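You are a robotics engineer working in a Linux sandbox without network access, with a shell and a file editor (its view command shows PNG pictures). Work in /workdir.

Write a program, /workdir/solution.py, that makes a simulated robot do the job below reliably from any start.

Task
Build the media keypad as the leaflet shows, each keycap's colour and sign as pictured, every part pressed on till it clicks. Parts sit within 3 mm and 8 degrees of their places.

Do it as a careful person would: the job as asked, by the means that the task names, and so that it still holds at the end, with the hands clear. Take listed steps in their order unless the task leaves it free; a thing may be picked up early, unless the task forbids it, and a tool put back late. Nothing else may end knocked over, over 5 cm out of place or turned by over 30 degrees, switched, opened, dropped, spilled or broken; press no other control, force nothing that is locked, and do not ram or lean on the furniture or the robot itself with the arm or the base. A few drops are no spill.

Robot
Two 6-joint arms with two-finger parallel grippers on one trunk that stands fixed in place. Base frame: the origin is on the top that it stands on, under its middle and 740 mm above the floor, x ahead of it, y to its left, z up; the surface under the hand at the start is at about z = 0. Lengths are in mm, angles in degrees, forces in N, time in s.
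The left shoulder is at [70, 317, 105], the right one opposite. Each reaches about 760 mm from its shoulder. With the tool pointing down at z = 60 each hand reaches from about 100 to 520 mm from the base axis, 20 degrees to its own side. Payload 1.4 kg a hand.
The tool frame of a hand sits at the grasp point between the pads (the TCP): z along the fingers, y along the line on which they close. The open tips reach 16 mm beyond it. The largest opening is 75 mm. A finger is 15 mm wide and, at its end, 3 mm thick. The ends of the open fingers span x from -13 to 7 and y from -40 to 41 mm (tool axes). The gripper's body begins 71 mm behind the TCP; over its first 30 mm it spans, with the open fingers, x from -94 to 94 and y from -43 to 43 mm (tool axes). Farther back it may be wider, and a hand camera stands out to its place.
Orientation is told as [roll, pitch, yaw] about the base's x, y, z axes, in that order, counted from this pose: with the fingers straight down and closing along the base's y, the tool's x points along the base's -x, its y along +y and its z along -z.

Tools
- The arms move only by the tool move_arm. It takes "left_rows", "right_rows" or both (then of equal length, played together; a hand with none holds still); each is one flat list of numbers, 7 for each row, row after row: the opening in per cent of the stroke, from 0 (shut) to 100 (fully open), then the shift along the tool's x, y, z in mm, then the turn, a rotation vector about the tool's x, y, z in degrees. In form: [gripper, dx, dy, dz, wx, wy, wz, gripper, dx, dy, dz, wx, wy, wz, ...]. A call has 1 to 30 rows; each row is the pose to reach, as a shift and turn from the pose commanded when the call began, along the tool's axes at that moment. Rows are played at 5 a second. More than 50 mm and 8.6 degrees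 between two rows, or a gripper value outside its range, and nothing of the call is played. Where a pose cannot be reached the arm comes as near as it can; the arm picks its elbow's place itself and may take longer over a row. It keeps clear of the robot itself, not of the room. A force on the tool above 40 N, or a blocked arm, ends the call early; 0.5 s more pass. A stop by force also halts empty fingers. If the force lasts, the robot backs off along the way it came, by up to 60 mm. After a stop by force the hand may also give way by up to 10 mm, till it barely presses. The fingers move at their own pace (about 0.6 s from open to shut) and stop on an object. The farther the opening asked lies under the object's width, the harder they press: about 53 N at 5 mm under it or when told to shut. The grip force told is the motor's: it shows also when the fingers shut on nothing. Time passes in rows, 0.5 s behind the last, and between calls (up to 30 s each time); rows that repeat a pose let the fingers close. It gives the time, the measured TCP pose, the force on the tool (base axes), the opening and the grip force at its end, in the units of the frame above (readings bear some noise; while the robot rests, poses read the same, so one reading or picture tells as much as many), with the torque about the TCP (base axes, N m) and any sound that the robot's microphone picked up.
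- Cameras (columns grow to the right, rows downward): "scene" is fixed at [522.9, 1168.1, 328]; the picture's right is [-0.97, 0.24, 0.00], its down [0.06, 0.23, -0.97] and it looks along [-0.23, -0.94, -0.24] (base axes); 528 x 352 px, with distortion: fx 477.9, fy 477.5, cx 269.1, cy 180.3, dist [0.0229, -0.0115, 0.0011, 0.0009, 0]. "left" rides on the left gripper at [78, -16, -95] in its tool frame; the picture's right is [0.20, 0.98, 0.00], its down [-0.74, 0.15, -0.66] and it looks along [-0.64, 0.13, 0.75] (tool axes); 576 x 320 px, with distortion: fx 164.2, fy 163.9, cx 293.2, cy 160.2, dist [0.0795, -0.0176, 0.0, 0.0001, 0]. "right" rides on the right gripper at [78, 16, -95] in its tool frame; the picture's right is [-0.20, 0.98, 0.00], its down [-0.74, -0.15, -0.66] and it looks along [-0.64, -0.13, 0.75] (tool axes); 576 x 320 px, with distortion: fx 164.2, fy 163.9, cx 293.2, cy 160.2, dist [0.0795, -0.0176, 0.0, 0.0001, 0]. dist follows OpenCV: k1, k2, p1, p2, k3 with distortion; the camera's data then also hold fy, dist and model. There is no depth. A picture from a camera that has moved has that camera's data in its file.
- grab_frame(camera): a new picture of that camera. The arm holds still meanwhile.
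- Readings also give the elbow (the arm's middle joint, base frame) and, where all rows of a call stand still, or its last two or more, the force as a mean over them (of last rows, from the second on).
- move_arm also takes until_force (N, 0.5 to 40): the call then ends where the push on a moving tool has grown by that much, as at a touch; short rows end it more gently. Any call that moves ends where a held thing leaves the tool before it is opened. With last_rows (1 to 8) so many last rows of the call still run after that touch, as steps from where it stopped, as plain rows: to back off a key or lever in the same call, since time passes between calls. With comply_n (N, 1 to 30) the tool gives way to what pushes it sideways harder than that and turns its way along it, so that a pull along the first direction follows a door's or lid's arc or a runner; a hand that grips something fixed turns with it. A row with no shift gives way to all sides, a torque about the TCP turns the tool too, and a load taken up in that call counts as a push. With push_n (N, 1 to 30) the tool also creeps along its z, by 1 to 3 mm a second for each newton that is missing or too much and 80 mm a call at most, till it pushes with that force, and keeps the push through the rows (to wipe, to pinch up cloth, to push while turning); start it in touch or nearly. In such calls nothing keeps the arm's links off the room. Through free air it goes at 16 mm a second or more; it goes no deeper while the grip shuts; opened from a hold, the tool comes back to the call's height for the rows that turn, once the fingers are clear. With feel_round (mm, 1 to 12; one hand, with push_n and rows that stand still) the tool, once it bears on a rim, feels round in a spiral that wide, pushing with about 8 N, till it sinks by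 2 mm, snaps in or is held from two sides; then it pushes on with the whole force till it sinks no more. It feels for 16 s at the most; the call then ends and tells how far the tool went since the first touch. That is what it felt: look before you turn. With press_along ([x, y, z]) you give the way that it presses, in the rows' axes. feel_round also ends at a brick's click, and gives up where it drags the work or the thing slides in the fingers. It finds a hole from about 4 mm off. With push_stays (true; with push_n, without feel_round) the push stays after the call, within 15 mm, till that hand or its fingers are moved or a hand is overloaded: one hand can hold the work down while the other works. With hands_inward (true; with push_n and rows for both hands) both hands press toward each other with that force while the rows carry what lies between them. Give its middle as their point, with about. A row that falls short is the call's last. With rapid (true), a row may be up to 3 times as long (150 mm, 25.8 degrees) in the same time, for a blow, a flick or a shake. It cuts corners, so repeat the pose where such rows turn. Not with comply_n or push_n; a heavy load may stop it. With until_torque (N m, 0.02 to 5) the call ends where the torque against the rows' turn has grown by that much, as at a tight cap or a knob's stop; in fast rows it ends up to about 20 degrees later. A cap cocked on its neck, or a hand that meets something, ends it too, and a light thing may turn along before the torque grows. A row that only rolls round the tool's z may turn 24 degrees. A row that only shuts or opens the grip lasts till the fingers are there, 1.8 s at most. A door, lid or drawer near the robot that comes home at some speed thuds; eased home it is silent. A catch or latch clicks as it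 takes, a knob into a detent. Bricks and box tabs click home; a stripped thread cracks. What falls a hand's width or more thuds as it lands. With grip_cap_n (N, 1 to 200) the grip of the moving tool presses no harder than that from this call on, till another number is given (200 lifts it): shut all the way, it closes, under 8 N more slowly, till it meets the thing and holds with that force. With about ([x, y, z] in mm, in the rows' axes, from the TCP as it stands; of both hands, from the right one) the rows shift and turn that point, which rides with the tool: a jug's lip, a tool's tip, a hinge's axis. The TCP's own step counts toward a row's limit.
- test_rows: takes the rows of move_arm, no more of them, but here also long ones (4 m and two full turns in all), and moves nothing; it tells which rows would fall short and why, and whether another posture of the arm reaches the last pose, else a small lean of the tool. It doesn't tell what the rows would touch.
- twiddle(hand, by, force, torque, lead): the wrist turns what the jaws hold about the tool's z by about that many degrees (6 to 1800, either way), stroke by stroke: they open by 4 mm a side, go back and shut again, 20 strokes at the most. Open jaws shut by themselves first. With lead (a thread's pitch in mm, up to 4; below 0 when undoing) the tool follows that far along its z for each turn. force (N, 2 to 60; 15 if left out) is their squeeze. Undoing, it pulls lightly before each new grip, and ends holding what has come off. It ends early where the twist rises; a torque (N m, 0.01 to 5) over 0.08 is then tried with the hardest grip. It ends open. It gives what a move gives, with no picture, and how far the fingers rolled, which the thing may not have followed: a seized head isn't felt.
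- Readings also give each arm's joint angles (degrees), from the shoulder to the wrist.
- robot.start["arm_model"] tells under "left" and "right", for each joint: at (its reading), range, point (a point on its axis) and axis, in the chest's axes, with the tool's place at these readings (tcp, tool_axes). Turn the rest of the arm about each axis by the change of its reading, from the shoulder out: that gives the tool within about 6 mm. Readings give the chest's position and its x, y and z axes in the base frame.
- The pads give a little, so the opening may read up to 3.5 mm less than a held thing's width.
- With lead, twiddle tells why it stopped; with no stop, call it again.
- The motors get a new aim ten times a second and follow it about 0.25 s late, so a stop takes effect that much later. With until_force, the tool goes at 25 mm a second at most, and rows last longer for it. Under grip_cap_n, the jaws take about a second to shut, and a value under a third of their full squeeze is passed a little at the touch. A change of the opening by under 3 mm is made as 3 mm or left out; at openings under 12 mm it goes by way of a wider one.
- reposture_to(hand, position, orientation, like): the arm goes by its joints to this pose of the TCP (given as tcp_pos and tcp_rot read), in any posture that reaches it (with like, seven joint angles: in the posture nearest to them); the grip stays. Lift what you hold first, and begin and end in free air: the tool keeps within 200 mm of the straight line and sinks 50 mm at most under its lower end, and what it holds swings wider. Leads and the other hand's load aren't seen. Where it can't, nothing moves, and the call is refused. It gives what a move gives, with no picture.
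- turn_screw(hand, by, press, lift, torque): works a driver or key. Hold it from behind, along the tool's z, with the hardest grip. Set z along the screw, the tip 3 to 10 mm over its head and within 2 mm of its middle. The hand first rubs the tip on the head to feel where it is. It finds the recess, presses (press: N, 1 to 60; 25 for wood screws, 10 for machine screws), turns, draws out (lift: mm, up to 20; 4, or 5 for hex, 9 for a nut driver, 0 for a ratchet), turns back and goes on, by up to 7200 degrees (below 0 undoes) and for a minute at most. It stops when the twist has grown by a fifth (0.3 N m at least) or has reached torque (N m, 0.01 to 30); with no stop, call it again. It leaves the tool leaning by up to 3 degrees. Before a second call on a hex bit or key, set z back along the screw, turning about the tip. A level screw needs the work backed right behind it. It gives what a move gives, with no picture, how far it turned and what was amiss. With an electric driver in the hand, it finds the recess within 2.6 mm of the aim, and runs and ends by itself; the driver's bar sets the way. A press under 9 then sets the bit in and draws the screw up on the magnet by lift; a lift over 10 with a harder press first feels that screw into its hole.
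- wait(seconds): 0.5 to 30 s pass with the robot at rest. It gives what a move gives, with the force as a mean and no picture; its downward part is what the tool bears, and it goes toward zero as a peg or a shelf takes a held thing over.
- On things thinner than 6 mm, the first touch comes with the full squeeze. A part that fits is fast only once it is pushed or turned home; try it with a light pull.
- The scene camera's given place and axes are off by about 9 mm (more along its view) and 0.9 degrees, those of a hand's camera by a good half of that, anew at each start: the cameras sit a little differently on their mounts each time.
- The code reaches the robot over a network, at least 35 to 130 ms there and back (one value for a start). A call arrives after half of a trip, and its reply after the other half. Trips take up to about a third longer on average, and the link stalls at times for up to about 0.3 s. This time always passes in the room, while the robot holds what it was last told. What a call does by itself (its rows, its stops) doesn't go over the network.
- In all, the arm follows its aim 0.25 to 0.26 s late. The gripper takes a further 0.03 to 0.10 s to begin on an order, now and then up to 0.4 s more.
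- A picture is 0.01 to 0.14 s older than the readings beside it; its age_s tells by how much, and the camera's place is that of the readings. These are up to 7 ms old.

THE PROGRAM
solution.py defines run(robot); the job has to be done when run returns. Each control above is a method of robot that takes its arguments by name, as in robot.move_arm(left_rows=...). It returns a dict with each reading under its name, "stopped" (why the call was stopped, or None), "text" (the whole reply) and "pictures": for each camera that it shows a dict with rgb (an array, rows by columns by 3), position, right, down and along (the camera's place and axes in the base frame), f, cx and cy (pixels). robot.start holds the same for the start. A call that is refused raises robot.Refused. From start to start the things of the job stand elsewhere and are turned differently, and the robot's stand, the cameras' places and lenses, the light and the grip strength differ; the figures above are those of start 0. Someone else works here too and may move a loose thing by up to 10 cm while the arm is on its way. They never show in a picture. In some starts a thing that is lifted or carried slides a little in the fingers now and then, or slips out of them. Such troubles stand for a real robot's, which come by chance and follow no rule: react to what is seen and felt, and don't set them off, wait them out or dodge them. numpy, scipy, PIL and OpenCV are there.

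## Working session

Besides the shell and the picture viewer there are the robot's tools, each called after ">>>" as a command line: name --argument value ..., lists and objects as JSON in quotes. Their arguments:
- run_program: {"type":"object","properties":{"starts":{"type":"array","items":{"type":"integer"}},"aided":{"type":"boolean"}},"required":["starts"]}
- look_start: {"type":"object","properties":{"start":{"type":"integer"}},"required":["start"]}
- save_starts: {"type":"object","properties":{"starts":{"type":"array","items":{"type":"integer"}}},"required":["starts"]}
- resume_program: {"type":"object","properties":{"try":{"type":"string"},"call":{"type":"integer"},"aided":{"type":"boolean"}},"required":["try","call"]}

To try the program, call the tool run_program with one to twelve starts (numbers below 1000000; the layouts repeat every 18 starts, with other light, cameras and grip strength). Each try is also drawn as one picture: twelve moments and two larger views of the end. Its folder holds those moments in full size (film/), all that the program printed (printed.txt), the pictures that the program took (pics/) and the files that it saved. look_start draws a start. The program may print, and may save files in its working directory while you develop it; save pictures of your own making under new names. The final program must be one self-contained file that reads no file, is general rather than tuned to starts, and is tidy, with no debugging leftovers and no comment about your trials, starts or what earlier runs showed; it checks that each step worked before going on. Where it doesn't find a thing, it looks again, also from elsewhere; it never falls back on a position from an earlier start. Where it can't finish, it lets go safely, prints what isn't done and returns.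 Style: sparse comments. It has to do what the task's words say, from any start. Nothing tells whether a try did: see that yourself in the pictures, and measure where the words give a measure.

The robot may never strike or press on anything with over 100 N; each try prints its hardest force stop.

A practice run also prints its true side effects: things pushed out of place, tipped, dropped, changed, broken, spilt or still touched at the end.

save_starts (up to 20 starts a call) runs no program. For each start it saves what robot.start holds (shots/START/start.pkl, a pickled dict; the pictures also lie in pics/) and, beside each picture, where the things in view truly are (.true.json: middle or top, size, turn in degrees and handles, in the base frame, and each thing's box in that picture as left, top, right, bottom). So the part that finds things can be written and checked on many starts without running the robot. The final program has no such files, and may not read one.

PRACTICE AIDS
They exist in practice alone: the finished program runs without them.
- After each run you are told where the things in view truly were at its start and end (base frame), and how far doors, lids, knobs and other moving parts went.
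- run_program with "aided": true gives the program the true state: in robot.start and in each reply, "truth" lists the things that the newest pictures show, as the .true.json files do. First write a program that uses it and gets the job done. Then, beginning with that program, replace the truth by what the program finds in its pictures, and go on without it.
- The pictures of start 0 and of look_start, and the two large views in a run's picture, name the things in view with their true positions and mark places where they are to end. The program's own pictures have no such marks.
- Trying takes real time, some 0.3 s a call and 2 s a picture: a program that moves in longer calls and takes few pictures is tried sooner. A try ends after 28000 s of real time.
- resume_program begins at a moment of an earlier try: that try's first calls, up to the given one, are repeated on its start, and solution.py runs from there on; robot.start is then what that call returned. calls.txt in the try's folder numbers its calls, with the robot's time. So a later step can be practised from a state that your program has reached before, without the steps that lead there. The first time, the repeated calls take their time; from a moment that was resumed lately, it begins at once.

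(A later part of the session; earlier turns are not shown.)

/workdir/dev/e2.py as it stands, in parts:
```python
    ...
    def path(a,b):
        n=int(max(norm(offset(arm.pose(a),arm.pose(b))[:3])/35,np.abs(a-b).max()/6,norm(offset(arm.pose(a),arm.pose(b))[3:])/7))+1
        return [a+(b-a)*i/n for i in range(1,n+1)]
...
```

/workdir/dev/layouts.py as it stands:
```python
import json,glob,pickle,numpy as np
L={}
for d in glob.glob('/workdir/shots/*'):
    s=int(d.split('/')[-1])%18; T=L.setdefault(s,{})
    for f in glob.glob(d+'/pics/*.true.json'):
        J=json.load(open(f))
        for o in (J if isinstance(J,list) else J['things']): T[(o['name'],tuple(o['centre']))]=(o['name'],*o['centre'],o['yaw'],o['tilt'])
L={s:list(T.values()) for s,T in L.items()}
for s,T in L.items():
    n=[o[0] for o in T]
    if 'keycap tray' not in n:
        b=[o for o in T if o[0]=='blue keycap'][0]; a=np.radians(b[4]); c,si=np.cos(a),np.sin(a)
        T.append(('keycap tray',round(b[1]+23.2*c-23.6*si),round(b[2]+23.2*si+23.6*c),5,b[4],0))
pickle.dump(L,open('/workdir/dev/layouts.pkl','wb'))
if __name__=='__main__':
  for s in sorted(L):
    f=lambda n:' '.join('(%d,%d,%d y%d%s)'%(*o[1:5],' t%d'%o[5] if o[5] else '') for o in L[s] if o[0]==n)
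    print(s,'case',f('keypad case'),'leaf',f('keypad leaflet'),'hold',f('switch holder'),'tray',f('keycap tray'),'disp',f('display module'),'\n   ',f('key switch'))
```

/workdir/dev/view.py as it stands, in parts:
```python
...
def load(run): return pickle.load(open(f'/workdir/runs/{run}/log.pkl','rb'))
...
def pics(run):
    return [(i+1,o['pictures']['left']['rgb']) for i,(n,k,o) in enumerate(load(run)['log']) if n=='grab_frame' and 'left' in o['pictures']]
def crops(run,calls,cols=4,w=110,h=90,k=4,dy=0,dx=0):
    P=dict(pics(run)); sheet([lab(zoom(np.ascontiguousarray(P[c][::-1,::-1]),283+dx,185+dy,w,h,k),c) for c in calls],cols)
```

```bash
cd /workdir && cat src/d_view.py src/e_hand.py src/f_things.py
```

```text
TABLE = np.array([130, 152, 114], np.float32)


def ramp(value, low, high):
    return np.clip((value - low) / (high - low), 0, 1)


class View:
    """A picture with its colours balanced on the table's green, and what each pixel looks like."""

    def __init__(self, picture, lens=None, balance=None):
        self.lens, self.light = lens or Lens(picture), 1.0
        self.pose = frame(squared(np.c_[picture["right"], picture["down"], picture["along"]]), picture["position"])
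        self.rgb = picture["rgb"].astype(np.float32)
        soft = blur(self.rgb, 1.0)
        r, g, b = soft.transpose(2, 0, 1)
        green = (g > r * 0.99) & (g > b * 1.12) & (g < r * 1.5) & (g > 45)
        if balance is None:
            balance = TABLE / np.median(soft[green], 0) if green.any() else np.ones(3, np.float32)
        elif green.mean() > 0.12:
            balance = 0.8 * balance + 0.2 * TABLE / np.median(soft[green], 0)
        self.balance = balance
        self.rgb *= balance
        self.valid = np.ones(self.lens.shape, np.float32)
        r, g, b = blur(self.rgb, 0.6).transpose(2, 0, 1) + 6
        level, warm, yellowish = (r + g + b) / 3, (r - g) / (r + g), (g - b) / (g + b)
        table = ramp(-warm, 0.005, 0.045) * ramp(yellowish, 0.03, 0.08) * ramp(warm, -0.3, -0.2)
        orange = ramp(warm, 0.18, 0.26) * ramp(yellowish, 0.1, 0.2)
        grey = ramp(-warm, -0.12, -0.08) * ramp(-yellowish, -0.2, -0.14) * (1 - table)
        around = cv2.morphologyEx(level, cv2.MORPH_CLOSE, np.ones((25, 25), np.uint8))
        self.looks = {"table": table, "orange": orange, "grey": grey * ramp(level, 55, 85),
                      "paper": grey * ramp(level, 130, 230), "dark": ramp(1 - level / around, 0.15, 0.55)}
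        self.ground = ((table + orange > 0.6) & (level > 40)).astype(np.float32)

    def pixels(self, points):
        return self.lens.project(place(inverse(self.pose), points))

    def sample(self, image, points):
        """The image's values at a grid of points; zero outside the picture."""
        uv = self.pixels(points).astype(np.float32)
        return cv2.remap(image, uv[..., 0], uv[..., 1], cv2.INTER_LINEAR)

    def outline(self, pieces, pose):
        """Marks the pixels that the pieces cover."""
        mask = np.zeros(self.lens.shape, np.uint8)
        for piece in pieces:
            a, b = piece.points[piece.edges.T]
            uv = self.pixels(place(pose, np.vstack([a, (a + b) / 2])))
            cv2.fillConvexPoly(mask, cv2.convexHull(np.clip(uv * 16, -3e4, 3e4).astype(np.int32)), 1, shift=4)
        return mask > 0

    def hide(self, pieces, pose):
        self.valid = self.valid * ~self.outline(pieces, pose)


def border(z, w, d, count=6):
    corners = np.array(oblong(z, w, d))
    return np.vstack([np.linspace(a, b, count, endpoint=False) for a, b in zip(corners, np.roll(corners, 1, 0))])


def search(views, probes, centre, radius, cell=4.0, yaws=range(0, 360, 4), keep=1):
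    """The places on the table where probes (look, weight, points) fit the views best, with their scores."""
    pad = int(max(np.linalg.norm(np.array(points)[:, :2], axis=1).max() for _, _, points in probes) / cell) + 2
    half = int(radius / cell)
    steps = np.arange(-half - pad, half + pad + 1) * cell
    x, y = np.meshgrid(centre[0] + steps, centre[1] + steps, indexing="ij")
    maps, seen, taps = {}, {}, []
    for look, weight, points in probes:
        for point in points:
            z = round(point[2])
            if (look, z) not in maps:
                grid = np.dstack([x, y, np.full_like(x, z)])
                if z not in seen:
                    seen[z] = np.maximum(sum(v.sample(v.valid, grid) for v in views), 1)
                maps[look, z] = blur(sum(v.sample((v.looks[look] - 0.5) * v.valid, grid) for v in views) / seen[z], 0.5)
            taps.append((maps[look, z], weight / len(points), point))
    size, spots = 2 * half + 1, np.array([point for _, _, point in taps])
    scores = np.zeros((len(yaws), size, size), np.float32)
    for score, yaw in zip(scores, yaws):
        for (image, weight, _), (i, j, _) in zip(taps, np.round(place(spin(0, 0, yaw), spots) / cell).astype(int) + pad):
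            score += weight * image[i:i + size, j:j + size]
    scores *= 2 / sum(abs(weight) for _, weight, _ in probes)
    found = []
    for _ in range(keep):
        k, i, j = np.unravel_index(scores.argmax(), scores.shape)
        found.append((float(scores[k, i, j]), shift(x[i + pad, 0], y[0, j + pad], 0) @ spin(0, 0, yaws[k])))
        near = int(20 / cell)
        scores[np.abs(wrap(np.array(yaws) - yaws[k])) < 30, max(i - near, 0):i + near, max(j - near, 0):j + near] = -1
    return found


PLAY = np.array([0.2, 0.48, 0.43, 0.2, 0.23, 0.23])


class Gauge:
    """Learns from flat things on the table how the true arm differs from its readings."""

    def __init__(self, arm):
        self.arm, self.marks = arm, {}
        self.state = np.r_[np.zeros(12), 0.16, 0, 0, 0, 0.12, 0.06, -1, 0, -1.3, 0, 0, 0]
        self.spread = np.diag(np.r_[0, [2.0] * 5, 0, 0.12, 0.12, 0.3, 0.3, 0, 0.05, 0, 0, 0.03, 0.05, 0.04,
                                    [1.5] * 3, [0.3] * 3] ** 2)

    def bend(self, q, side):
        return self.state[:6] + self.state[6:12] * self.arm.weight(q) - self.state[12:18] * side

    def flange(self):
        return nudge(np.eye(4), self.state[18:24])

    def hand(self, q, side):
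        return self.arm.pose(q + self.bend(q, side)) @ self.flange()

    def mark(self, name):
        x, y, z, yaw = self.state[self.marks[name]]
        return shift(x, y, z) @ spin(0, 0, yaw)

    def loosen(self, name, mm, degrees):
        index = self.marks[name]
        self.spread[index, index] += np.array([mm, mm, 0, degrees]) ** 2

    def learn(self, name, height, view, fit):
        seen = inverse(view.hand) @ fit.pose
        if name not in self.marks:
            self.marks[name] = np.arange(4) + len(self.state)
            self.state = np.r_[self.state, fit.pose[:2, 3], height, heading(fit.pose[:3, 0])]
            self.spread = np.pad(self.spread, (0, 4))
            self.spread[self.marks[name], self.marks[name]] = np.array([100, 100, 0.3, 30]) ** 2
        before, q, side = self.state.copy(), view.q, view.side
        for _ in range(3):
            hand = self.hand(q, side)
            pose = hand @ seen
            J = self.arm.rates(q + self.bend(q, side), pose[:3, 3])[1]
            R = hand[:3, :3]
            H = np.zeros((6, len(self.state)))
            H[:, :18] = np.hstack([J, J * self.arm.weight(q), -J * side])
            H[:3, 18:21], H[3:, 21:24] = R, R
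            H[:3, 21:24] = np.radians(np.cross(R.T, pose[:3, 3] - hand[:3, 3])).T
            H[[0, 1, 2, 5], self.marks[name]] = -1
            noise = 4 * np.linalg.inv(fit.information + 1e-3 * np.eye(6)) + 0.07 ** 2 * J @ J.T
            noise += np.diag(np.repeat([0.4, 0.15], 3) ** 2)
            surprise = offset(self.mark(name), pose) + H @ (self.state - before)
            total = H @ self.spread @ H.T + noise
            gain = self.spread @ H.T @ np.linalg.inv(total)
            self.state = before + gain @ surprise
        self.spread -= gain @ total @ gain.T
        return math.sqrt(surprise @ np.linalg.solve(total, surprise))


class Hand:
    """The left hand: where it truly is, how to move it, and what its camera sees."""

    def __init__(self, robot):
        self.robot, self.arm = robot, Arm(robot.start)
        self.gauge = Gauge(self.arm)
        self.q, self.lag, self.side, self.opening = self.arm.rest, np.zeros(6), np.zeros(6), 75.0
        self.note(robot.start, self.q)
        view = View(robot.start["pictures"]["left"])
        self.lens, self.balance, self.mount = view.lens, view.balance, inverse(self.arm.pose(self.q)) @ view.pose
        self.drawn_mount = self.mount

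    def note(self, reply, aim):
        R = Rotation.from_euler("xyz", reply["left_tcp_rot"], degrees=True).as_matrix() @ np.diag([-1.0, 1, -1])
        self.follow(frame(R, reply["left_tcp_pos"]), np.array(reply["left_joint angles"])[Arm.JOINTS], aim)
        self.reply, self.width = reply, reply["left_width"]

    def follow(self, tool, rough, aim):
        q = self.arm.solve(tool, rough)
        q = rough if q is None or np.abs(q - rough).max() > 1 else q
        self.side = np.clip(self.side + (q - self.q) / 0.15, -1, 1)
        self.lag = np.clip(np.where(np.abs(q - self.q) > 0.15, np.sign(q - self.q), aim - q), -PLAY, PLAY)
        self.q = q

    @property
    def pose(self):
        return self.gauge.hand(self.q, self.side)

    def joints(self, pose, near=None):
        """The readings at which the hand is at that pose, or None."""
        q = self.arm.solve(pose @ inverse(self.gauge.flange()), near)
        return None if q is None else q - self.gauge.bend(q, 0)

    def send(self, aims, **options):
        for first in range(0, len(aims), 30):
            origin = inverse(self.arm.pose(self.q + self.lag))
            steps = [origin @ self.arm.pose(aim) for aim in aims[first:first + 30]]
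            rows = [float(v) for step in steps for v in (self.opening / 0.75, *step[:3, 3], *turn_vector(step))]
            self.note(self.robot.move_arm(left_rows=rows, **options), aims[first:first + 30][-1])
            if self.reply["stopped"]:
                return False
        return True

    def aims(self, stations, stride):
        """Commands that lead through these joint angles, leading each joint by its play."""
        aims, last = [self.q + self.lag], self.q - self.gauge.state[12:18] * self.side
        for q in stations:
            way = np.where(np.abs(q - last) > 0.04, np.sign(q - last), 0)
            lead = way * (PLAY + self.gauge.state[12:18])
            start, aim = np.where(way, last + lead, aims[-1]), np.where(way, q + lead, aims[-1])
            step = offset(self.arm.pose(aim), self.arm.pose(start))
            count = int(max(norm(step[:3]) / stride, norm(step[3:]) / 6.5, np.abs(aim - start).max() / 6)) + 1
            aims += list(np.linspace(start, aim, count + 1)[1:])
            last = np.where(way, q, last)
        return aims[1:]

    def go(self, poses, stride=30, rest=0, **options):
        stations = [self.joints(pose) for pose in poses]
        aims = self.aims(stations, stride)
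        return self.send(aims + aims[-1:] * rest, **options)

    def creep(self, pose, point, weights):
        """The small step of the fewest joints, and the fewest reversals, that brings a point of the hand there."""
        now, slack = self.pose, self.gauge.state[12:18]
        J = self.arm.rates(self.q + self.gauge.bend(self.q, self.side), place(now, point))[1] * weights[:, None]
        error = offset(pose @ shift(*point), now @ shift(*point)) * weights
        options = []
        for used in itertools.product((0, 1), repeat=6):
            A = J * used
            step = np.linalg.solve(A.T @ A + 0.05 * np.eye(6), A.T @ error)
            way = np.sign(step)
            lead = (way * (PLAY + slack) - self.lag - slack * self.side) * used
            risk = np.linalg.norm(J, axis=0) * (0.25 * np.abs(lead) + 0.02 * np.array(used))
            options.append((norm(A @ step - error) ** 2 + norm(risk) ** 2, step + lead))
        return self.q + self.lag + min(options, key=lambda option: option[0])[1]

    def settle(self, pose, sideways=0.6, upright=1.0, tries=6, point=(2, 0, 16)):
        """Creeps up on a pose until a point of the hand is where it belongs."""
        weights = np.array([1, 1, sideways / upright, 0.6, 0.6, 0.6])
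        for _ in range(tries):
            error = offset(pose @ shift(*point), self.pose @ shift(*point))
            if norm(error[:2]) < sideways and abs(error[2]) < upright and norm(error[3:]) < 1.5:
                return True
            if norm(error) > 12:
                self.go([pose])
            else:
                self.send([self.creep(pose, point, weights)])
        return False

    def grip(self, opening, **options):
        self.opening = opening
        self.send([self.q + self.lag] * 3, **options)

    def picture(self):
        view = View(self.robot.grab_frame(camera="left")["pictures"]["left"], self.lens, self.balance)
        self.follow(view.pose @ inverse(self.drawn_mount), self.q, self.q + self.lag)
        view.q, view.side, self.balance = self.q, self.side, view.balance
        return self.locate(view)

    def locate(self, view):
        view.hand = self.gauge.hand(view.q, view.side)
        view.pose = view.hand @ self.mount
        return view

    def look(self):
        view = self.picture()
        view.hide(finger_pieces(self.width, more=1.0), view.hand)
        return view

    def find_fingers(self):
        """Measures where the camera sits on the hand."""
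        view = self.picture()
        fit = Fit(Model(finger_pieces(self.width)), [view], view.hand, (5, 0.1), ((8, 8), (4, 8), (2, 6), (1, 8)))
        self.mount = inverse(fit.pose) @ view.pose
        return fit


def at_height(z, places):
    return [(x, y, z) for x, y in places]


def case_probes(filled=0):
    holes = at_height(CASE_HEIGHT, HOLES[filled:] + [SLOT])
    plain = at_height(CASE_HEIGHT, [(x, y) for x in (14, 54) for y in (-20, 0, 20)] + [(x, 0) for x, _ in HOLES[:3]])
    return [("grey", 1, border(CASE_HEIGHT, 118, 78)), ("grey", -0.5, border(CASE_HEIGHT, 140, 100)),
            ("table", 0.5, border(0, 146, 106)), ("grey", 0.5, plain), ("dark", -0.5, plain), ("dark", 1, holes)]


def holder_probes():
    return [("orange", 1, border(12, 192, 88, 8)), ("orange", -1, border(12, 218, 114, 8))]


def tray_probes():
    return [("grey", 1, border(6, 214, 114, 8)), ("table", 1, border(4, 244, 144, 8)),
            ("paper", -0.5, border(6, 150, 90, 4))]


def leaflet_face():
    """The printed face's frame in the leaflet's own: x along its foot, y up its slope."""
    return shift(0, -96, 0) @ spin(63, 0, 0)


def leaflet_probes():
    def rim(side, low, high):
        return place(leaflet_face(), [(x, low, 0) for x in np.linspace(-200, 200, 12)]
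                     + [(x, y, 0) for x in (-side, side) for y in (40, 100, 160, 220, 280)]
                     + [(x, high, 0) for x in (-100, 0, 100)])

    return [("paper", 1, rim(204, 6, 290)), ("paper", -1, rim(218, -8, 306)),
            ("table", 0.5, [(x, -108, 0) for x in np.linspace(-200, 200, 12)])]
```

```bash
cd /workdir && cat dev/mk.sh dev/rec.py dev/x0.py dev/x1.py dev/e5.py dev/lib.py dev/view.py
```

```text
#!/bin/bash
cd /workdir; cat src/[a-f]_*.py dev/rec.py dev/lay.py dev/x0.py dev/x1.py dev/$1.py > solution.py; python -m pyflakes solution.py 2>/dev/null | head; python -c "compile(open('solution.py').read(),'s','exec')"
import pickle as _pk, time as _tm
np.set_printoptions(precision=2,suppress=True,linewidth=190)
class Rec:
    def __init__(s,robot):
        s._r=robot; s.start=robot.start; s.Refused=robot.Refused; s.log=[]; s.notes=[]
    def __getattr__(s,name):
        f=getattr(s._r,name)
        def call(**kw):
            o=f(**kw); s.log.append((name,kw,o)); return o
        return call
    def note(s,*a): s.notes.append((len(s.log),)+a)
    def save(s): _pk.dump(dict(start=s.start,log=s.log,notes=s.notes),open('log.pkl','wb'))
def read_pose(r): return frame(Rotation.from_euler('xyz',r['left_tcp_rot'],degrees=True).as_matrix()@np.diag([-1.,1,-1]),r['left_tcp_pos'])
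DOWN=spin(0,180,0)
def truth(robot,name):
    c=[o for o in robot.start['truth'] if o['name']=='keypad case'][0]['centre']
    T=min(LAYOUTS.values(),key=lambda T:min(norm(np.array(o[1:4])-c) for o in T if o[0]=='keypad case'))
    return [dict(centre=o[1:4],yaw=o[4],tilt=o[5]) for o in T if o[0]==name]
def tpose(o,z): return shift(*o['centre'][:2],z)@spin(0,0,o['yaw'])
def say(h,tag):
    r=h.reply; extra=[l for l in r['text'].split('\n') if not l.startswith(('left_','right_','chest','time','left joints','stopped'))]
    print(f"[{len(h.robot.log)}] {tag}: pos",h.pose[:3,3],'F',r['left_force'],'w',r['left_width'],'g',r['left_grip_force'],(r['stopped'] or '')[:70],extra,flush=True)
def raw(h,rows,**kw):
    rows=[float(v) for r in rows for v in (h.opening/.75,*r,*[0]*(6-len(r)))]
    r=h.robot.move_arm(left_rows=rows,**kw); h.note(r,h.q); h.lag*=0
BIG=((8,6),(4,6),(2,5),(1,8))
def calib(h,name,T,views):
    m,pr,z={'case':(case_model(),case_probes(),16),'holder':(holder_model(),holder_probes(),12)}[name]; c=T[:3,3]; hd=heading(c-h.arm.root)
    for yaw,pitch,d in views:
        P=shift(c[0],c[1],z)@spin(0,0,hd)@spin(0,-pitch,0)@spin(0,0,yaw)@shift(45,0,d)@DOWN
        if h.arm.room(h.joints(P))<3: print('skip'); continue
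        h.go([P],rest=1); v=h.look(); sc,G=search([v],pr,T[:2,3],45,2,np.arange(-8,9,2)+heading(T[:3,0]))[0]
        f=Fit(m,[v],shift(0,0,z)@G,(8,3),((2,10),(1,10))); print(name,offset(f.pose,T),'mis %.1f'%f.misfit,'surprise %.1f'%h.gauge.learn(name,z,v,f)); T=h.gauge.mark(name)
    return T
def green(v):
    r,gg,b=blur(v.rgb,0.7).transpose(2,0,1)
    v.ground=(((gg>r*1.04)&(gg>b*1.1)&(gg>45))|((r>gg*1.45)&(gg>b*1.6)&(r>100))).astype(np.float32)
def multi(m,v,T,slack,d=4):
    return min((Fit(m,[v],shift(dx,dy,0)@T,slack,((2,8),(1,8)),prior=T,around=T) for dx in (-d,d) for dy in (-d,d)),key=lambda f:f.misfit)
def flat(T): return shift(*T[:3,3])@spin(0,0,heading(T[:3,0]))
def pick_best(h,poses): return max(poses,key=lambda T:h.arm.room(h.joints(T)))
def keep(name,fit,k=5): cv2.imwrite(name+'.png',np.ascontiguousarray(show(fit,k)[...,::-1]))
def show(fit,k=4,i=0):
    p=fit.patches[i]; m,w,dr,_,_=p.compare(fit.pose)
    im=np.hstack([p.rgb,dr*(0.3+0.7*w[...,None]),128+2*m*w[...,None]]).clip(0,255).astype(np.uint8)
    return cv2.resize(im[::-1,::-1],None,fx=k,fy=k,interpolation=cv2.INTER_NEAREST)
def run(robot):
    robot=Rec(robot)
    try: work(robot)
    except Exception:
        import traceback; print(traceback.format_exc())
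    robot.save()
def grasp(a,z,pitch=0): return spin(0,0,a)@shift(0,0,z)@spin(0,pitch,0)@DOWN@shift(-1.85,0,-16)
def up(T,z): return shift(0,0,z)@T
def room(h,T): return h.arm.room(h.joints(T))
def rise(h,z=70):
    for _ in range(2):
        if h.pose[2,3]<z-8: h.go([up(h.pose,z-h.pose[2,3])])
def pick(h,m,P,G,opening,slack):
    rise(h); h.opening=opening; h.go([P@G@shift(0,0,-45)],rest=1); v=h.look()
    P=min((Fit(m,[v],shift(a,b,0)@P,slack,((2,8),(1,8)),prior=P,around=P) for a in (-4,4) for b in (-4,4)),key=lambda f:f.cost).pose
    for d in (16,0):
        h.go([P@G@shift(0,0,-d)]); h.settle(P@G@shift(0,0,-d),1,1.5,2); v=h.look(); f=Fit(m,[v],P,np.minimum(slack,2),((1,10),)); print(' part',offset(f.pose,P),'%.0f'%f.misfit,'free',offset(Fit(m,[v],f.pose,(3,2),((1,10),)).pose,f.pose)); P=f.pose
    h.settle(P@G,0.8,0.8,4); h.grip(0); say(h,'grip'); held=inverse(h.pose)@P; held[1,3]=0
    R=G[:3,:3].T; held[:3,:3]=turn((0,turn_vector(held[:3,:3]@R.T)[1],0))@R
    h.go([h.pose@shift(0,0,-30)],rest=1); v=h.look(); f=Fit(m,[v],v.hand@held,(.4,1)); print(' held',offset(inverse(v.hand)@f.pose,held),'%.0f'%f.misfit)
    rise(h); return held
class Job:
    def __init__(s,h,case): s.h,s.case,s.extra=h,case,[]
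    def see(s,hide=None,learn=False):
        v=s.h.look()
        if hide: v.hide(hide[0].pieces,v.hand@hide[1])
        T=flat(s.case); T[2,3]=16; f=Fit(case_model(s.extra),[v],s.case,(3,3,.3,.15,.15,2),((2,5),(1,8)),prior=T); d=offset(f.pose,s.case); s.case=f.pose; return v,d,f
    def status(s,tag,m,held,home):
        say(s.h,tag); v,d,c=s.see((m,held)); print('      in home',offset(inverse(s.case@home)@v.hand@held,np.eye(4)),'case',d[[0,1,2,5]],'%.0f'%c.misfit)
    def attempt(s,m,held,home,above,off,depth=3):
        h=s.h; goal=lambda z: s.case@shift(off[0],off[1],z)@home@inverse(held)
        h.go([goal(above+8),goal(above+1.5)]); v,d,c=s.see((m,held)); h.settle(goal(above+1.5),.4,1,8)
        print('--- attempt',off,'start',offset(inverse(s.case@home)@h.pose@held,np.eye(4)))
        h.go([goal(-depth)],stride=4,rest=1); s.status('down',m,held,home)
    def push(s,m,held,home,F):
        for f in F: raw(s.h,[(0,0,0)]*5,push_n=f); s.status('push%d'%f,m,held,home)
    def relax(s):
        raw(s.h,[(0,0,0)]*8,push_n=1); say(s.h,'relax')
def begin(robot):
    h=Hand(robot); case=tpose(truth(robot,'keypad case')[0],16)
    h.go([shift(case[0,3]-20,case[1,3]+60,110)@DOWN],rest=1); h.find_fingers()
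    case=calib(h,'case',case,((0,10,80),(70,0,60),(-70,15,60),(0,-10,45)))
    calib(h,'holder',tpose(truth(robot,'switch holder')[0],12),((0,20,80),(-50,25,60),(50,25,60)))
    return h,Job(h,h.gauge.mark('case'))
def work(robot):
    h,job=begin(robot); sm=switch_model(); SL=np.array([6,6,.2,.3,.3,8])
    S=sorted(truth(robot,'key switch'),key=lambda o:norm(np.array(o['centre'])-h.arm.root))
    for k in (0,1):
        P=tpose(S[k],6.2); a=max((0,90,180,270),key=lambda a:room(h,P@grasp(a,0))-abs(wrap(a+S[k]['yaw']-20))/20); P=P@spin(0,0,a); G=grasp(0,0.5)
        held=pick(h,sm,P,G,30,SL)
        home=max([shift(*HOLES[k],0)@spin(0,0,a) for a in (0,180)],key=lambda T:room(h,job.case@T@inverse(held)))
        h.go([up(job.case@home@inverse(held),35)])
        if k==1:
            for off in ((2.6,0),(0,2.6),(-1.8,0)): job.attempt(sm,held,home,6.2,off,0)
        job.attempt(sm,held,home,6.2,(0,0)); job.push(sm,held,home,(6,10,15,22)); job.relax(); h.grip(24); say(h,'open'); rise(h,55)
        v,d,c=job.see(); f=Fit(Model(sm.pieces[1:]),[v],job.case@home,(2,2)); print('seated',offset(inverse(job.case@home)@f.pose,np.eye(4)),f.misfit)
        job.extra+=[p.moved(home) for p in sm.pieces[1:]]
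    m=cap_model('green'); P=tpose(truth(robot,'green keycap')[0],4); home=shift(*HOLES[1],6.5)
    G=max([grasp(a,1.5) for a in (0,180)],key=lambda G:min(room(h,P@G),room(h,job.case@home@G)))
    held=pick(h,m,P,G,32,SL); h.go([up(job.case@home@inverse(held),35)])
    for off in ((3,0),(0,2),(-2,0),(1.2,0),(0,0)): job.attempt(m,held,home,4,off,2)
    job.push(m,held,home,(6,10,15,22)); job.relax(); h.grip(26); say(h,'open'); rise(h,55)
    v,d,c=job.see(); f=Fit(m,[v],job.case@home,(2,2)); print('seated',offset(inverse(job.case@home)@f.pose,np.eye(4)),f.misfit)
import os; os.environ["OPENBLAS_NUM_THREADS"]="1"
import sys,pickle,time
sys.path.insert(0,'/workdir/dev')
import view as V
for f in ('a_geom','b_models','c_fit','d_arm','d_view','e_hand','f_things'): exec(open(f'/workdir/src/{f}.py').read(),globals())
np.set_printoptions(precision=2,suppress=True,linewidth=170)
cv2.setNumThreads(1)
_l={}

class PView:
    def __init__(s,pic,pose=None):
        k=(pic['f'],pic['cx']); 
        if k not in _l: _l[k]=Lens(pic)
        s.lens=_l[k]; s.rgb=pic['rgb'].astype(np.float32)
        s.pose=frame(squared(np.c_[pic['right'],pic['down'],pic['along']]),pic['position']) if pose is None else pose
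        s.valid=np.ones(s.lens.shape,np.float32); s.ground=s.valid.copy(); s.light=1.0
    def pixels(s,P): return s.lens.project(place(inverse(s.pose),P))
def toolT(r): return frame(Rotation.from_euler('xyz',r['left_tcp_rot'],degrees=True).as_matrix()@np.diag([-1.,1,-1]),r['left_tcp_pos'])
def show(fit,k=4,i=0):
    p=fit.patches[i]; m,w,dr,_,_=p.compare(fit.pose)
    im=np.hstack([p.rgb,dr*(0.3+0.7*w[...,None]),128+2*m*w[...,None]]).clip(0,255).astype(np.uint8)
    return cv2.resize(im[::-1,::-1],None,fx=k,fy=k,interpolation=cv2.INTER_NEAREST)
def calibrate(build,g,groups,poses,free,rounds=5,soft=30,sig=1.0,rot=0.05,every=3,P0=None):
    """groups: list of lists of views sharing one pose; build(g) or build(g,view)"""
    g=np.array(g,float); g0=g.copy(); poses=list(poses); n=len(free); P0=P0 or list(poses)
    B=(lambda g,k:build(g,k)) if build.__code__.co_argcount==2 else (lambda g,k:build(g))
    for it in range(rounds):
        S=np.eye(n)/sig**2; b=(g0-g)[free]/sig**2; tot=0; back=[]
        for k,vs in enumerate(groups):
            H=np.zeros((n+6,n+6)); r=np.zeros(n+6)
            for v in vs:
                m=B(g,v); ms=[]
                for j in free:
                    gg=g.copy(); gg[j]+=0.1; ms.append(B(gg,v))
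                p=Patch(v,m,poses[k],7); e,w,_,_,cl=p.compare(poses[k]); use=(w>0)&(cl<0.995)
                J=[]
                for mm in ms:
                    p.model=mm; J.append((e-p.compare(poses[k])[0])[use]/0.1)
                p.model=m
                for j in range(6):
                    h=0.1 if j<3 else 0.1*57/m.radius
                    J.append((e-p.compare(nudge(poses[k],np.eye(6)[j]*h))[0])[use]/h)
                J=np.stack(J,-1); er=(e[use]**2).sum(1)/soft**2; W=1/(1+er)/NOISE**2
                JW=(J*W[:,None,None]).reshape(-1,n+6); H+=JW.T@J.reshape(-1,n+6); r+=JW.T@e[use].ravel(); tot+=np.log1p(er).sum()
            K=np.diag([.05]*3+[rot]*3); r[n:]+=K@offset(P0[k],poses[k])
            Hi=np.linalg.inv(H[n:,n:]+K); S+=H[:n,:n]-H[:n,n:]@Hi@H[n:,:n]; b+=r[:n]-H[:n,n:]@Hi@r[n:]; back.append((Hi,H[n:,:n],r[n:]))
        d=np.linalg.solve(S+0.5*np.eye(n),b)*1.3; g[free]+=d
        poses=[nudge(T,Hi@(1.3*r-Hc@d)) for T,(Hi,Hc,r) in zip(poses,back)]
        if it%every==0 or it==rounds-1: print(it,round(tot),g,flush=True)
    print('sd',np.sqrt(np.diag(np.linalg.inv(S))))
    return g,poses
def wire(v,m,T,k=4):
    im=cv2.resize(v.rgb.astype(np.uint8),None,fx=k,fy=k,interpolation=cv2.INTER_CUBIC)
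    for p in m.pieces:
        u=(v.pixels(place(T,p.points))+.5)*k-.5
        for a,b in p.edges: cv2.line(im,tuple(u[a].astype(int)),tuple(u[b].astype(int)),(255,0,0) if p.paints[0]!='mask' else (0,0,255))
    return im[::-1,::-1]
exec(open('/workdir/dev/rec.py').read())
LAY=pickle.load(open('/workdir/dev/layouts.pkl','rb'))
def tr(s,name,z=0): return [shift(o[1],o[2],z)@spin(0,0,o[4]) for o in LAY[s%18] if o[0]==name]
DOWN=spin(0,180,0); BIG=((8,6),(4,6),(2,5),(1,8))
class Replay:
    """walks a log, keeping a Hand's state"""
    def __init__(s,run):
        s.D=V.load(run); s.start=s.D['start']; s.h=Hand(s); s.i=0; s.tags={n[0]:n[1:] for n in s.D['notes']}
    def grab_frame(s,camera): return s.D['log'][s.i][2]
    def __iter__(s):
        for s.i,(n,k,o) in enumerate(s.D['log']):
            if n=='grab_frame':
                if 'left' in o['pictures']: yield s.i+1,s.tags.get(s.i+1,(None,))[0]
            elif 'left_tcp_pos' in o: s.h.note(o,s.h.q)
def repose(h,v):
    v.hand=h.gauge.hand(v.q,v.side); v.pose=v.hand@h.mount; return v
import sys,pickle,cv2,numpy as np
def load(run): return pickle.load(open(f'/workdir/runs/{run}/log.pkl','rb'))
def sheet(ims,cols,path='/workdir/dev/v.png'):
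    h=max(i.shape[0] for i in ims); w=max(i.shape[1] for i in ims)
    ims=[cv2.copyMakeBorder(i,0,h-i.shape[0],0,w-i.shape[1],0) for i in ims]
    while len(ims)%cols: ims.append(np.zeros_like(ims[0]))
    g=np.vstack([np.hstack(ims[i:i+cols]) for i in range(0,len(ims),cols)])
    cv2.imwrite(path,np.ascontiguousarray(g[:,:,::-1]))
def lab(im,t):
    im=np.ascontiguousarray(im).copy(); cv2.putText(im,str(t),(3,14),0,0.5,(255,0,255),1); return im
def zoom(im,x,y,w,h,k):
    return cv2.warpAffine(im,np.array([[k,0,-(x-w/2)*k],[0,k,-(y-h/2)*k]],float),(int(w*k),int(h*k)),flags=cv2.INTER_CUBIC)
if __name__=='__main__':
    L=load(sys.argv[1])['log']
    idx=[int(a) for a in sys.argv[2:]] or range(len(L))
    sheet([lab(L[i]['pic']['rgb'][::-1,::-1],f"{i} {L[i]['tag']}") for i in idx],3)
def proj(pic,P):
    P=np.atleast_2d(P)-pic['position']; z=P@pic['along']; x=P@pic['right']/z; y=P@pic['down']/z
    k1,k2,p1,p2,k3=pic['dist']; r=x*x+y*y; m=1+k1*r+k2*r*r
    return np.c_[pic['cx']+pic['f']*(x*m+2*p1*x*y+p2*(r+2*x*x)),pic['cy']+pic['fy']*(y*m+p1*(r+2*y*y)+2*p2*x*y)]
def pics(run):
    return [(i+1,o['pictures']['left']['rgb']) for i,(n,k,o) in enumerate(load(run)['log']) if n=='grab_frame' and 'left' in o['pictures']]
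def crops(run,calls,cols=4,w=110,h=90,k=4,dy=0,dx=0):
    P=dict(pics(run)); sheet([lab(zoom(np.ascontiguousarray(P[c][::-1,::-1]),283+dx,185+dy,w,h,k),c) for c in calls],cols)
```

```bash
cd /workdir && python - <<'E'
import sys; sys.path.insert(0,'dev')
import view as V
D=V.load('011_start12')
for i,(n,k,o) in enumerate(D['log']):
    t=o['text'] if isinstance(o,dict) and 'text' in o else ''
    if 'click' in t.lower() or 'sound' in t.lower() or 'thud' in t.lower() or 'heard' in t.lower(): print(i+1,n,t)
print(D['log'][49][2]['text']); print(D['log'][49][2].keys())
print(D['log'][50][2].keys()); 
for t in D['log'][50][2]['truth']: print(t)
E
python dev/layouts.py | head -150; tail -c 2500 runs/011_start12/printed.txt; ls runs/011_start12
```

```text
time: 60.0
left_tcp_pos: [371.8, 340.9, 37.1]
left_tcp_rot: [0.4, -0.7, -42.9]
left_force: [1.4, -1.9, 19.2]
left_mean force: [0.97, -2.52, 18.99]
left_torque: [-0.01, 0.14, -0.02]
left_width: 2.7
left_grip_force: 51.0
left_joint angles: [-1.9, 17.9, 0.0, 103.9, 57.4, 89.8, -44.8]
left_elbow: [161.0, 303.0, 355.9]
right_tcp_pos: [297.8, -243.6, 127.9]
right_tcp_rot: [0.3, 0.5, 0.0]
right_force: [-0.4, -0.4, 0.0]
right_mean force: [-0.02, 0.09, -0.09]
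right_torque: [0.0, 0.02, 0.0]
right_width: 75.1
right_grip_force: 0.1
right_joint angles: [11.1, 3.7, 0.0, 100.2, 76.5, 89.6, 11.1]
right_elbow: [96.1, -293.0, 368.0]
left joints allow a turn about the tool's z of: [70.0, -170.0]
chest position: [0.0, -0.0, 105.1]
chest axes: [[1.0, 0.0, 0.0002], [0.0, 1.0, 0.0002], [-0.0002, -0.0002, 1.0]]
dict_keys(['stopped', 'text', 'time', 'left_tcp_pos', 'left_tcp_rot', 'left_force', 'left_mean force', 'left_torque', 'left_width', 'left_grip_force', 'left_joint angles', 'left_elbow', 'right_tcp_pos', 'right_tcp_rot', 'right_force', 'right_mean force', 'right_torque', 'right_width', 'right_grip_force', 'right_joint angles', 'right_elbow', "left joints allow a turn about the tool's z of", 'chest position', 'chest axes', 'truth', 'pictures'])
dict_keys(['stopped', 'text', 'taken', 'truth', 'pictures'])
{'name': 'keypad case', 'centre': [390.0, 297.0, 14.0], 'size': [128.0, 88.0, 28.0], 'yaw': -43.0, 'tilt': 0, 'foot_top_z': [0.0, 28.0]}
{'name': 'key switch', 'centre': [606.0, 482.0, 8.0], 'size': [16.0, 16.0, 17.0], 'yaw': 6.0, 'tilt': 0, 'foot_top_z': [0.0, 17.0]}
{'name': 'key switch', 'centre': [568.0, 407.0, 8.0], 'size': [16.0, 16.0, 17.0], 'yaw': -165.0, 'tilt': 0, 'foot_top_z': [0.0, 17.0]}
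{'name': 'key switch', 'centre': [513.0, 398.0, 8.0], 'size': [16.0, 16.0, 17.0], 'yaw': 64.0, 'tilt': 0, 'foot_top_z': [0.0, 17.0]}
{'name': 'key switch', 'centre': [402.0, 468.0, 8.0], 'size': [16.0, 16.0, 17.0], 'yaw': -146.0, 'tilt': 0, 'foot_top_z': [0.0, 17.0]}
{'name': 'key switch', 'centre': [372.0, 340.0, 19.0], 'size': [16.0, 16.0, 17.0], 'yaw': 136.0, 'tilt': 1, 'foot_top_z': [10.0, 27.0]}
{'name': 'key switch', 'centre': [516.0, 579.0, 8.0], 'size': [16.0, 16.0, 17.0], 'yaw': 154.0, 'tilt': 0, 'foot_top_z': [0.0, 17.0]}
{'name': 'blue keycap', 'centre': [156.0, 198.0, 9.0], 'size': [18.0, 18.0, 10.0], 'yaw': -133.0, 'tilt': 0, 'foot_top_z': [4.0, 14.0]}
{'name': 'green keycap', 'centre': [224.0, 201.0, 9.0], 'size': [18.0, 18.0, 10.0], 'yaw': -133.0, 'tilt': 0, 'foot_top_z': [4.0, 14.0]}
{'name': 'red keycap', 'centre': [189.0, 233.0, 9.0], 'size': [18.0, 18.0, 10.0], 'yaw': -133.0, 'tilt': 0, 'foot_top_z': [4.0, 14.0]}
{'name': 'white keycap', 'centre': [192.0, 165.0, 9.0], 'size': [18.0, 18.0, 10.0], 'yaw': -133.0, 'tilt': 0, 'foot_top_z': [4.0, 14.0]}
{'name': 'display module', 'centre': [448.0, 502.0, 11.0], 'size': [34.0, 20.0, 17.0], 'yaw': -12.0, 'tilt': 28, 'foot_top_z': [-6.0, 28.0]}
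{'name': 'switch holder', 'centre': [493.0, 467.0, 6.0], 'size': [204.0, 100.0, 12.0], 'yaw': -136.0, 'tilt': 0, 'foot_top_z': [0.0, 12.0]}
{'name': 'keycap tray', 'centre': [158.0, 164.0, 5.0], 'size': [230.0, 130.0, 9.0], 'yaw': -133.0, 'tilt': 0, 'foot_top_z': [0.0, 9.0]}
{'name': 'keypad leaflet', 'centre': [455.0, 65.0, 133.0], 'size': [420.0, 193.0, 265.0], 'yaw': -127.0, 'tilt': 0, 'foot_top_z': [0.0, 265.0]}
{'name': 'yellow polishing cloth', 'centre': [766.0, 380.0, 18.0], 'corners': [[679.0, 461.0, 16.0], [671.0, 297.0, 1.0], [854.0, 325.0, 3.0], [861.0, 386.0, 14.0]], 'top_z': 63.0, 'own_corners': [[804.0, 313.0, 1.0], [874.0, 362.0, 7.0], [690.0, 423.0, 1.0], [671.0, 297.0, 1.0]], 'lies_open': 0.29}
0 case (353,346,14 y-33) leaf  hold (495,467,6 y-135) tray (158,135,5 y-128) disp (374,455,10 y66 t90) 
    (571,353,8 y78) (542,387,8 y105) (605,435,8 y-139) (525,589,8 y51) (492,561,8 y102) (478,353,8 y-20)
1 case (388,297,14 y105) leaf  hold (512,509,6 y-144) tray (202,167,5 y-119) disp (406,448,10 y93 t90) 
    (597,411,8 y98) (552,433,8 y-30) (582,460,8 y105) (558,572,14 y-144) (501,374,8 y-177) (480,515,14 y-144)
2 case (306,279,14 y-62) leaf (458,100,133 y-126) hold (495,467,6 y-135) tray (158,147,5 y-139) disp (425,495,6 y136 t25) 
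    (593,529,10 y90 t17) (552,367,8 y-100) (646,482,8 y175) (522,588,8 y-16) (466,549,8 y-47 t79) (377,445,8 y166)
3 case (367,286,14 y161) leaf  hold (495,467,6 y-135) tray (129,158,5 y-130) disp (533,529,14 y32) 
    (589,421,8 y160) (645,431,8 y26) (604,486,8 y38) (411,482,8 y132) (458,525,8 y112) (462,468,14 y-135)
4 case (433,318,14 y-57) leaf  hold  tray (214,200,5 y-129) disp (429,501,10 y-72 t24) 
    (658,478,8 y-139) (640,510,8 y-58) (609,444,8 y-111) (564,588,14 y-134) (482,390,8 y12) (548,425,8 y-75)
5 case (298,308,14 y125) leaf (490,58,133 y-124) hold (527,499,6 y-123) tray (163,158,5 y-130) disp (430,373,6 y166 t25) 
    (593,388,8 y-156) (541,404,8 y54) (607,448,8 y-172) (547,574,14 y-123) (432,497,8 y142) (480,537,8 y-132)
6 case (329,291,14 y2) leaf (458,34,133 y-142) hold  tray (148,155,5 y-145) disp (510,589,10 y55 t90) 
    (567,394,8 y135) (612,485,8 y-89) (557,431,8 y-12) (394,401,8 y-92) (445,515,8 y-132) (462,468,14 y-135)
7 case (315,311,14 y165) leaf  hold (495,467,6 y-135) tray (168,142,5 y-147) disp (381,437,10 y178 t24) 
    (569,380,8 y13) (524,406,8 y-82) (589,439,8 y79) (530,536,14 y-135) (558,572,8 y30) (516,594,8 y93)
8 case (388,270,14 y147) leaf (484,58,133 y-140) hold  tray (167,139,5 y-138) disp (487,359,6 y72 t25) 
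    (595,526,8 y-141) (613,434,8 y72) (522,399,8 y-20) (549,568,9 y-45 t6) (496,502,14 y-135) (470,537,8 y-70)
9 case (353,360,14 y129) leaf  hold  tray (210,181,5 y-129) disp (500,497,14 y-121) 
    (586,518,8 y-116 t79) (604,433,8 y-32) (625,500,8 y-107) (469,406,8 y-109) (496,382,8 y135) (421,451,8 y86)
10 case (310,305,14 y58) leaf (462,0,133 y-137) hold  tray (180,143,5 y-130) disp (579,544,9 y72 t22) 
    (523,409,9 y115 t6) (576,416,8 y-81) (496,434,14 y-135) (530,536,14 y-135) (383,450,8 y-150) (430,362,8 y-105)
11 case (386,308,14 y-94) leaf  hold (530,502,6 y-135) tray (187,198,5 y-131) disp (402,456,6 y-60 t25) 
    (639,525,8 y156) (620,458,8 y-77) (577,414,8 y1) (517,585,8 y158) (447,515,8 y81) (467,403,8 y-44)
12 case (390,297,14 y-43) leaf (455,65,133 y-127) hold (495,467,6 y-135) tray (158,164,5 y-133) disp (449,500,11 y-11 t28) 
    (606,482,8 y6) (568,407,8 y-165) (513,398,8 y64) (402,468,8 y-146) (375,443,8 y-155) (516,579,8 y154)
13 case (292,302,14 y-24) leaf  hold (495,467,6 y-135) tray (137,162,5 y-136) disp (420,370,6 y-120 t25) 
    (618,446,8 y127) (517,391,8 y48) (641,473,8 y-106) (471,355,8 y-159) (566,557,8 y73) (509,574,8 y-163)
14 case (341,358,14 y-37) leaf  hold  tray (174,191,5 y-132) disp (568,634,6 y131 t25) 
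    (644,429,8 y112) (605,461,8 y2) (532,470,14 y-135) (461,518,8 y39) (498,561,8 y-95) (511,388,8 y44)
15 case (375,267,14 y-7) leaf (488,28,133 y-132) hold  tray (146,140,5 y-130) disp (373,448,6 y-83 t25) 
    (594,443,8 y-104) (577,376,8 y165) (616,497,8 y-16) (528,589,8 y108) (484,370,8 y33) (443,504,8 y101)
16 case (304,298,14 y39) leaf  hold (495,467,6 y-135) tray (152,163,5 y-131) disp (444,416,14 y-135) 
    (595,423,8 y-90) (589,593,8 y-112) (559,385,8 y58) (389,412,8 y-88 t79) (417,382,8 y146) (481,356,8 y-151)
17 case (367,319,14 y-87) leaf  hold  tray (177,175,5 y-133) disp (449,421,9 y-125 t23) 
    (621,452,8 y-111) (673,498,8 y43) (617,497,8 y-39) (544,611,8 y108) (467,531,8 y169) (533,422,9 y132 t11)
pos [387.47 328.47  32.99] F [-2.9, -0.3, 4.3] w 0.0 g 35.9  []
[125] open: pos [389.76 330.24  34.03] F [0.5, 1.0, 1.8] w 24.1 g 0.1  []
seated [ 3.42  0.77 -8.82  1.16 -9.29 -0.02] 16.82492760942433
 part [-0.44 -0.51  0.01 -0.09  0.13  0.57] 13 free [ 0.06  0.4   1.4  -1.74  2.59 -0.37]
 part [ 0.77  0.84 -0.09 -0.13  0.06  0.32] 16 free [-0.25 -0.64 -0.63 -1.76  0.23  0.39]
[141] grip: pos [224.27 199.81  22.  ] F [0.3, -1.2, 0.3] w 17.0 g 51.8  []
 held [-0.71  0.29  0.15  0.8   2.8  -0.08] 19
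--- attempt (3, 0) start [ 3.55  0.05  5.86  0.66 -0.12 -0.36]
[156] down: pos [387.95 326.7   38.88] F [-0.7, -0.4, 0.4] w 17.0 g 50.8  []
      in home [ 2.75 -0.35 -1.08  0.24 -0.08  0.14] case [-0.06  0.44  0.33 -0.02] 17
--- attempt (0, 2) start [-0.22  1.73  5.7  -1.3  -0.07  0.23]
[168] down: pos [388.21 330.9   37.53] F [1.6, 0.0, -0.9] w 17.0 g 51.2  []
      in home [-0.31  2.94 -2.5  -0.13 -0.12  0.46] case [-0.1  -0.64  0.19 -0.24] 11
--- attempt (-2, 0) start [-1.66  0.72  6.51  1.02  0.81 -0.15]
[180] down: pos [384.94 329.9   39.27] F [0.1, -0.2, -0.4] w 17.0 g 51.0  []
      in home [-1.48  0.14 -0.41  0.47 -0.39 -0.26] case [0.14 0.36 0.12 0.08] 10
--- attempt (1.2, 0) start [ 1.38  0.03  5.88 -0.67  0.71  0.25]
[192] down: pos [386.33 327.37  37.71] F [1.7, -0.2, -0.2] w 17.0 g 51.2  []
      in home [ 0.95 -0.98 -2.73 -0.41  0.16  0.3 ] case [-0.01  0.43  0.63 -0.11] 12
--- attempt (0, 0) start [-0.23 -0.18  6.05  0.24 -0.64 -0.26]
[202] down: pos [388.33 328.21  41.51] F [-0.1, 0.3, 0.5] w 17.0 g 51.0  []
      in home [ 2.21  1.46  1.59  0.45 -0.77  0.23] case [-0.24 -0.73 -0.15 -0.09] 18
[204] push6: pos [388.06 328.21  34.04] F [1.1, -0.5, 5.5] w 17.0 g 50.9  []
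      in home [ 1.91  1.23 -5.47  0.37 -0.81  0.27] case [ 0.4   0.05 -0.63 -0.04] 10
[206] push10: pos [388.06 328.7   33.56] F [1.8, -0.7, 9.4] w 17.0 g 51.2  []
      in home [ 1.9   1.27 -5.66  0.72 -0.59  0.18] case [0.02 0.45 0.   0.03] 11
[208] push15: pos [388.13 329.11  33.07] F [1.0, -0.9, 13.5] w 17.0 g 50.6  []
      in home [ 1.87  1.31 -5.75  1.34 -0.45  0.19] case [ 0.08  0.61 -0.27  0.1 ] 10
[210] push22: pos [388.1  329.21  32.49] F [0.9, -2.2, 18.9] w 17.0 g 51.1  []
      in home [ 1.94  1.31 -5.93  1.81 -0.6   0.1 ] case [ 0.12  0.14 -0.47  0.12] 10
[212] relax: pos [387.95 329.2   33.97] F [-2.6, -0.6, 2.4] w 17.0 g 51.4  []
[213] open: pos [388.16 329.08  33.49] F [-0.5, 0.4, 2.7] w 25.8 g 0.0  []
seated [-1.87  1.32  0.59  4.01  3.77  0.87] 22.28924402642609
calls.txt
film
film.png
log.pkl
pics
printed.txt
solution.py
```

```bash
cd /workdir && python - <<'E'
import sys; sys.path.insert(0,'dev')
import view as V
P=dict(V.pics('011_start12')); print(list(P))
V.crops('011_start12',[c for c in P if 20<c<72][:20],cols=4,w=130,h=90,k=3)
E
```

```text
[2, 4, 6, 8, 10, 12, 14, 16, 20, 24, 31, 35, 43, 45, 47, 49, 51, 55, 58, 61, 65, 72, 77, 87, 89, 99, 101, 109, 111, 115, 117, 119, 121, 123, 127, 130, 134, 138, 143, 147, 157, 159, 169, 171, 181, 183, 193, 195, 203, 205, 207, 209, 211, 216]
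```

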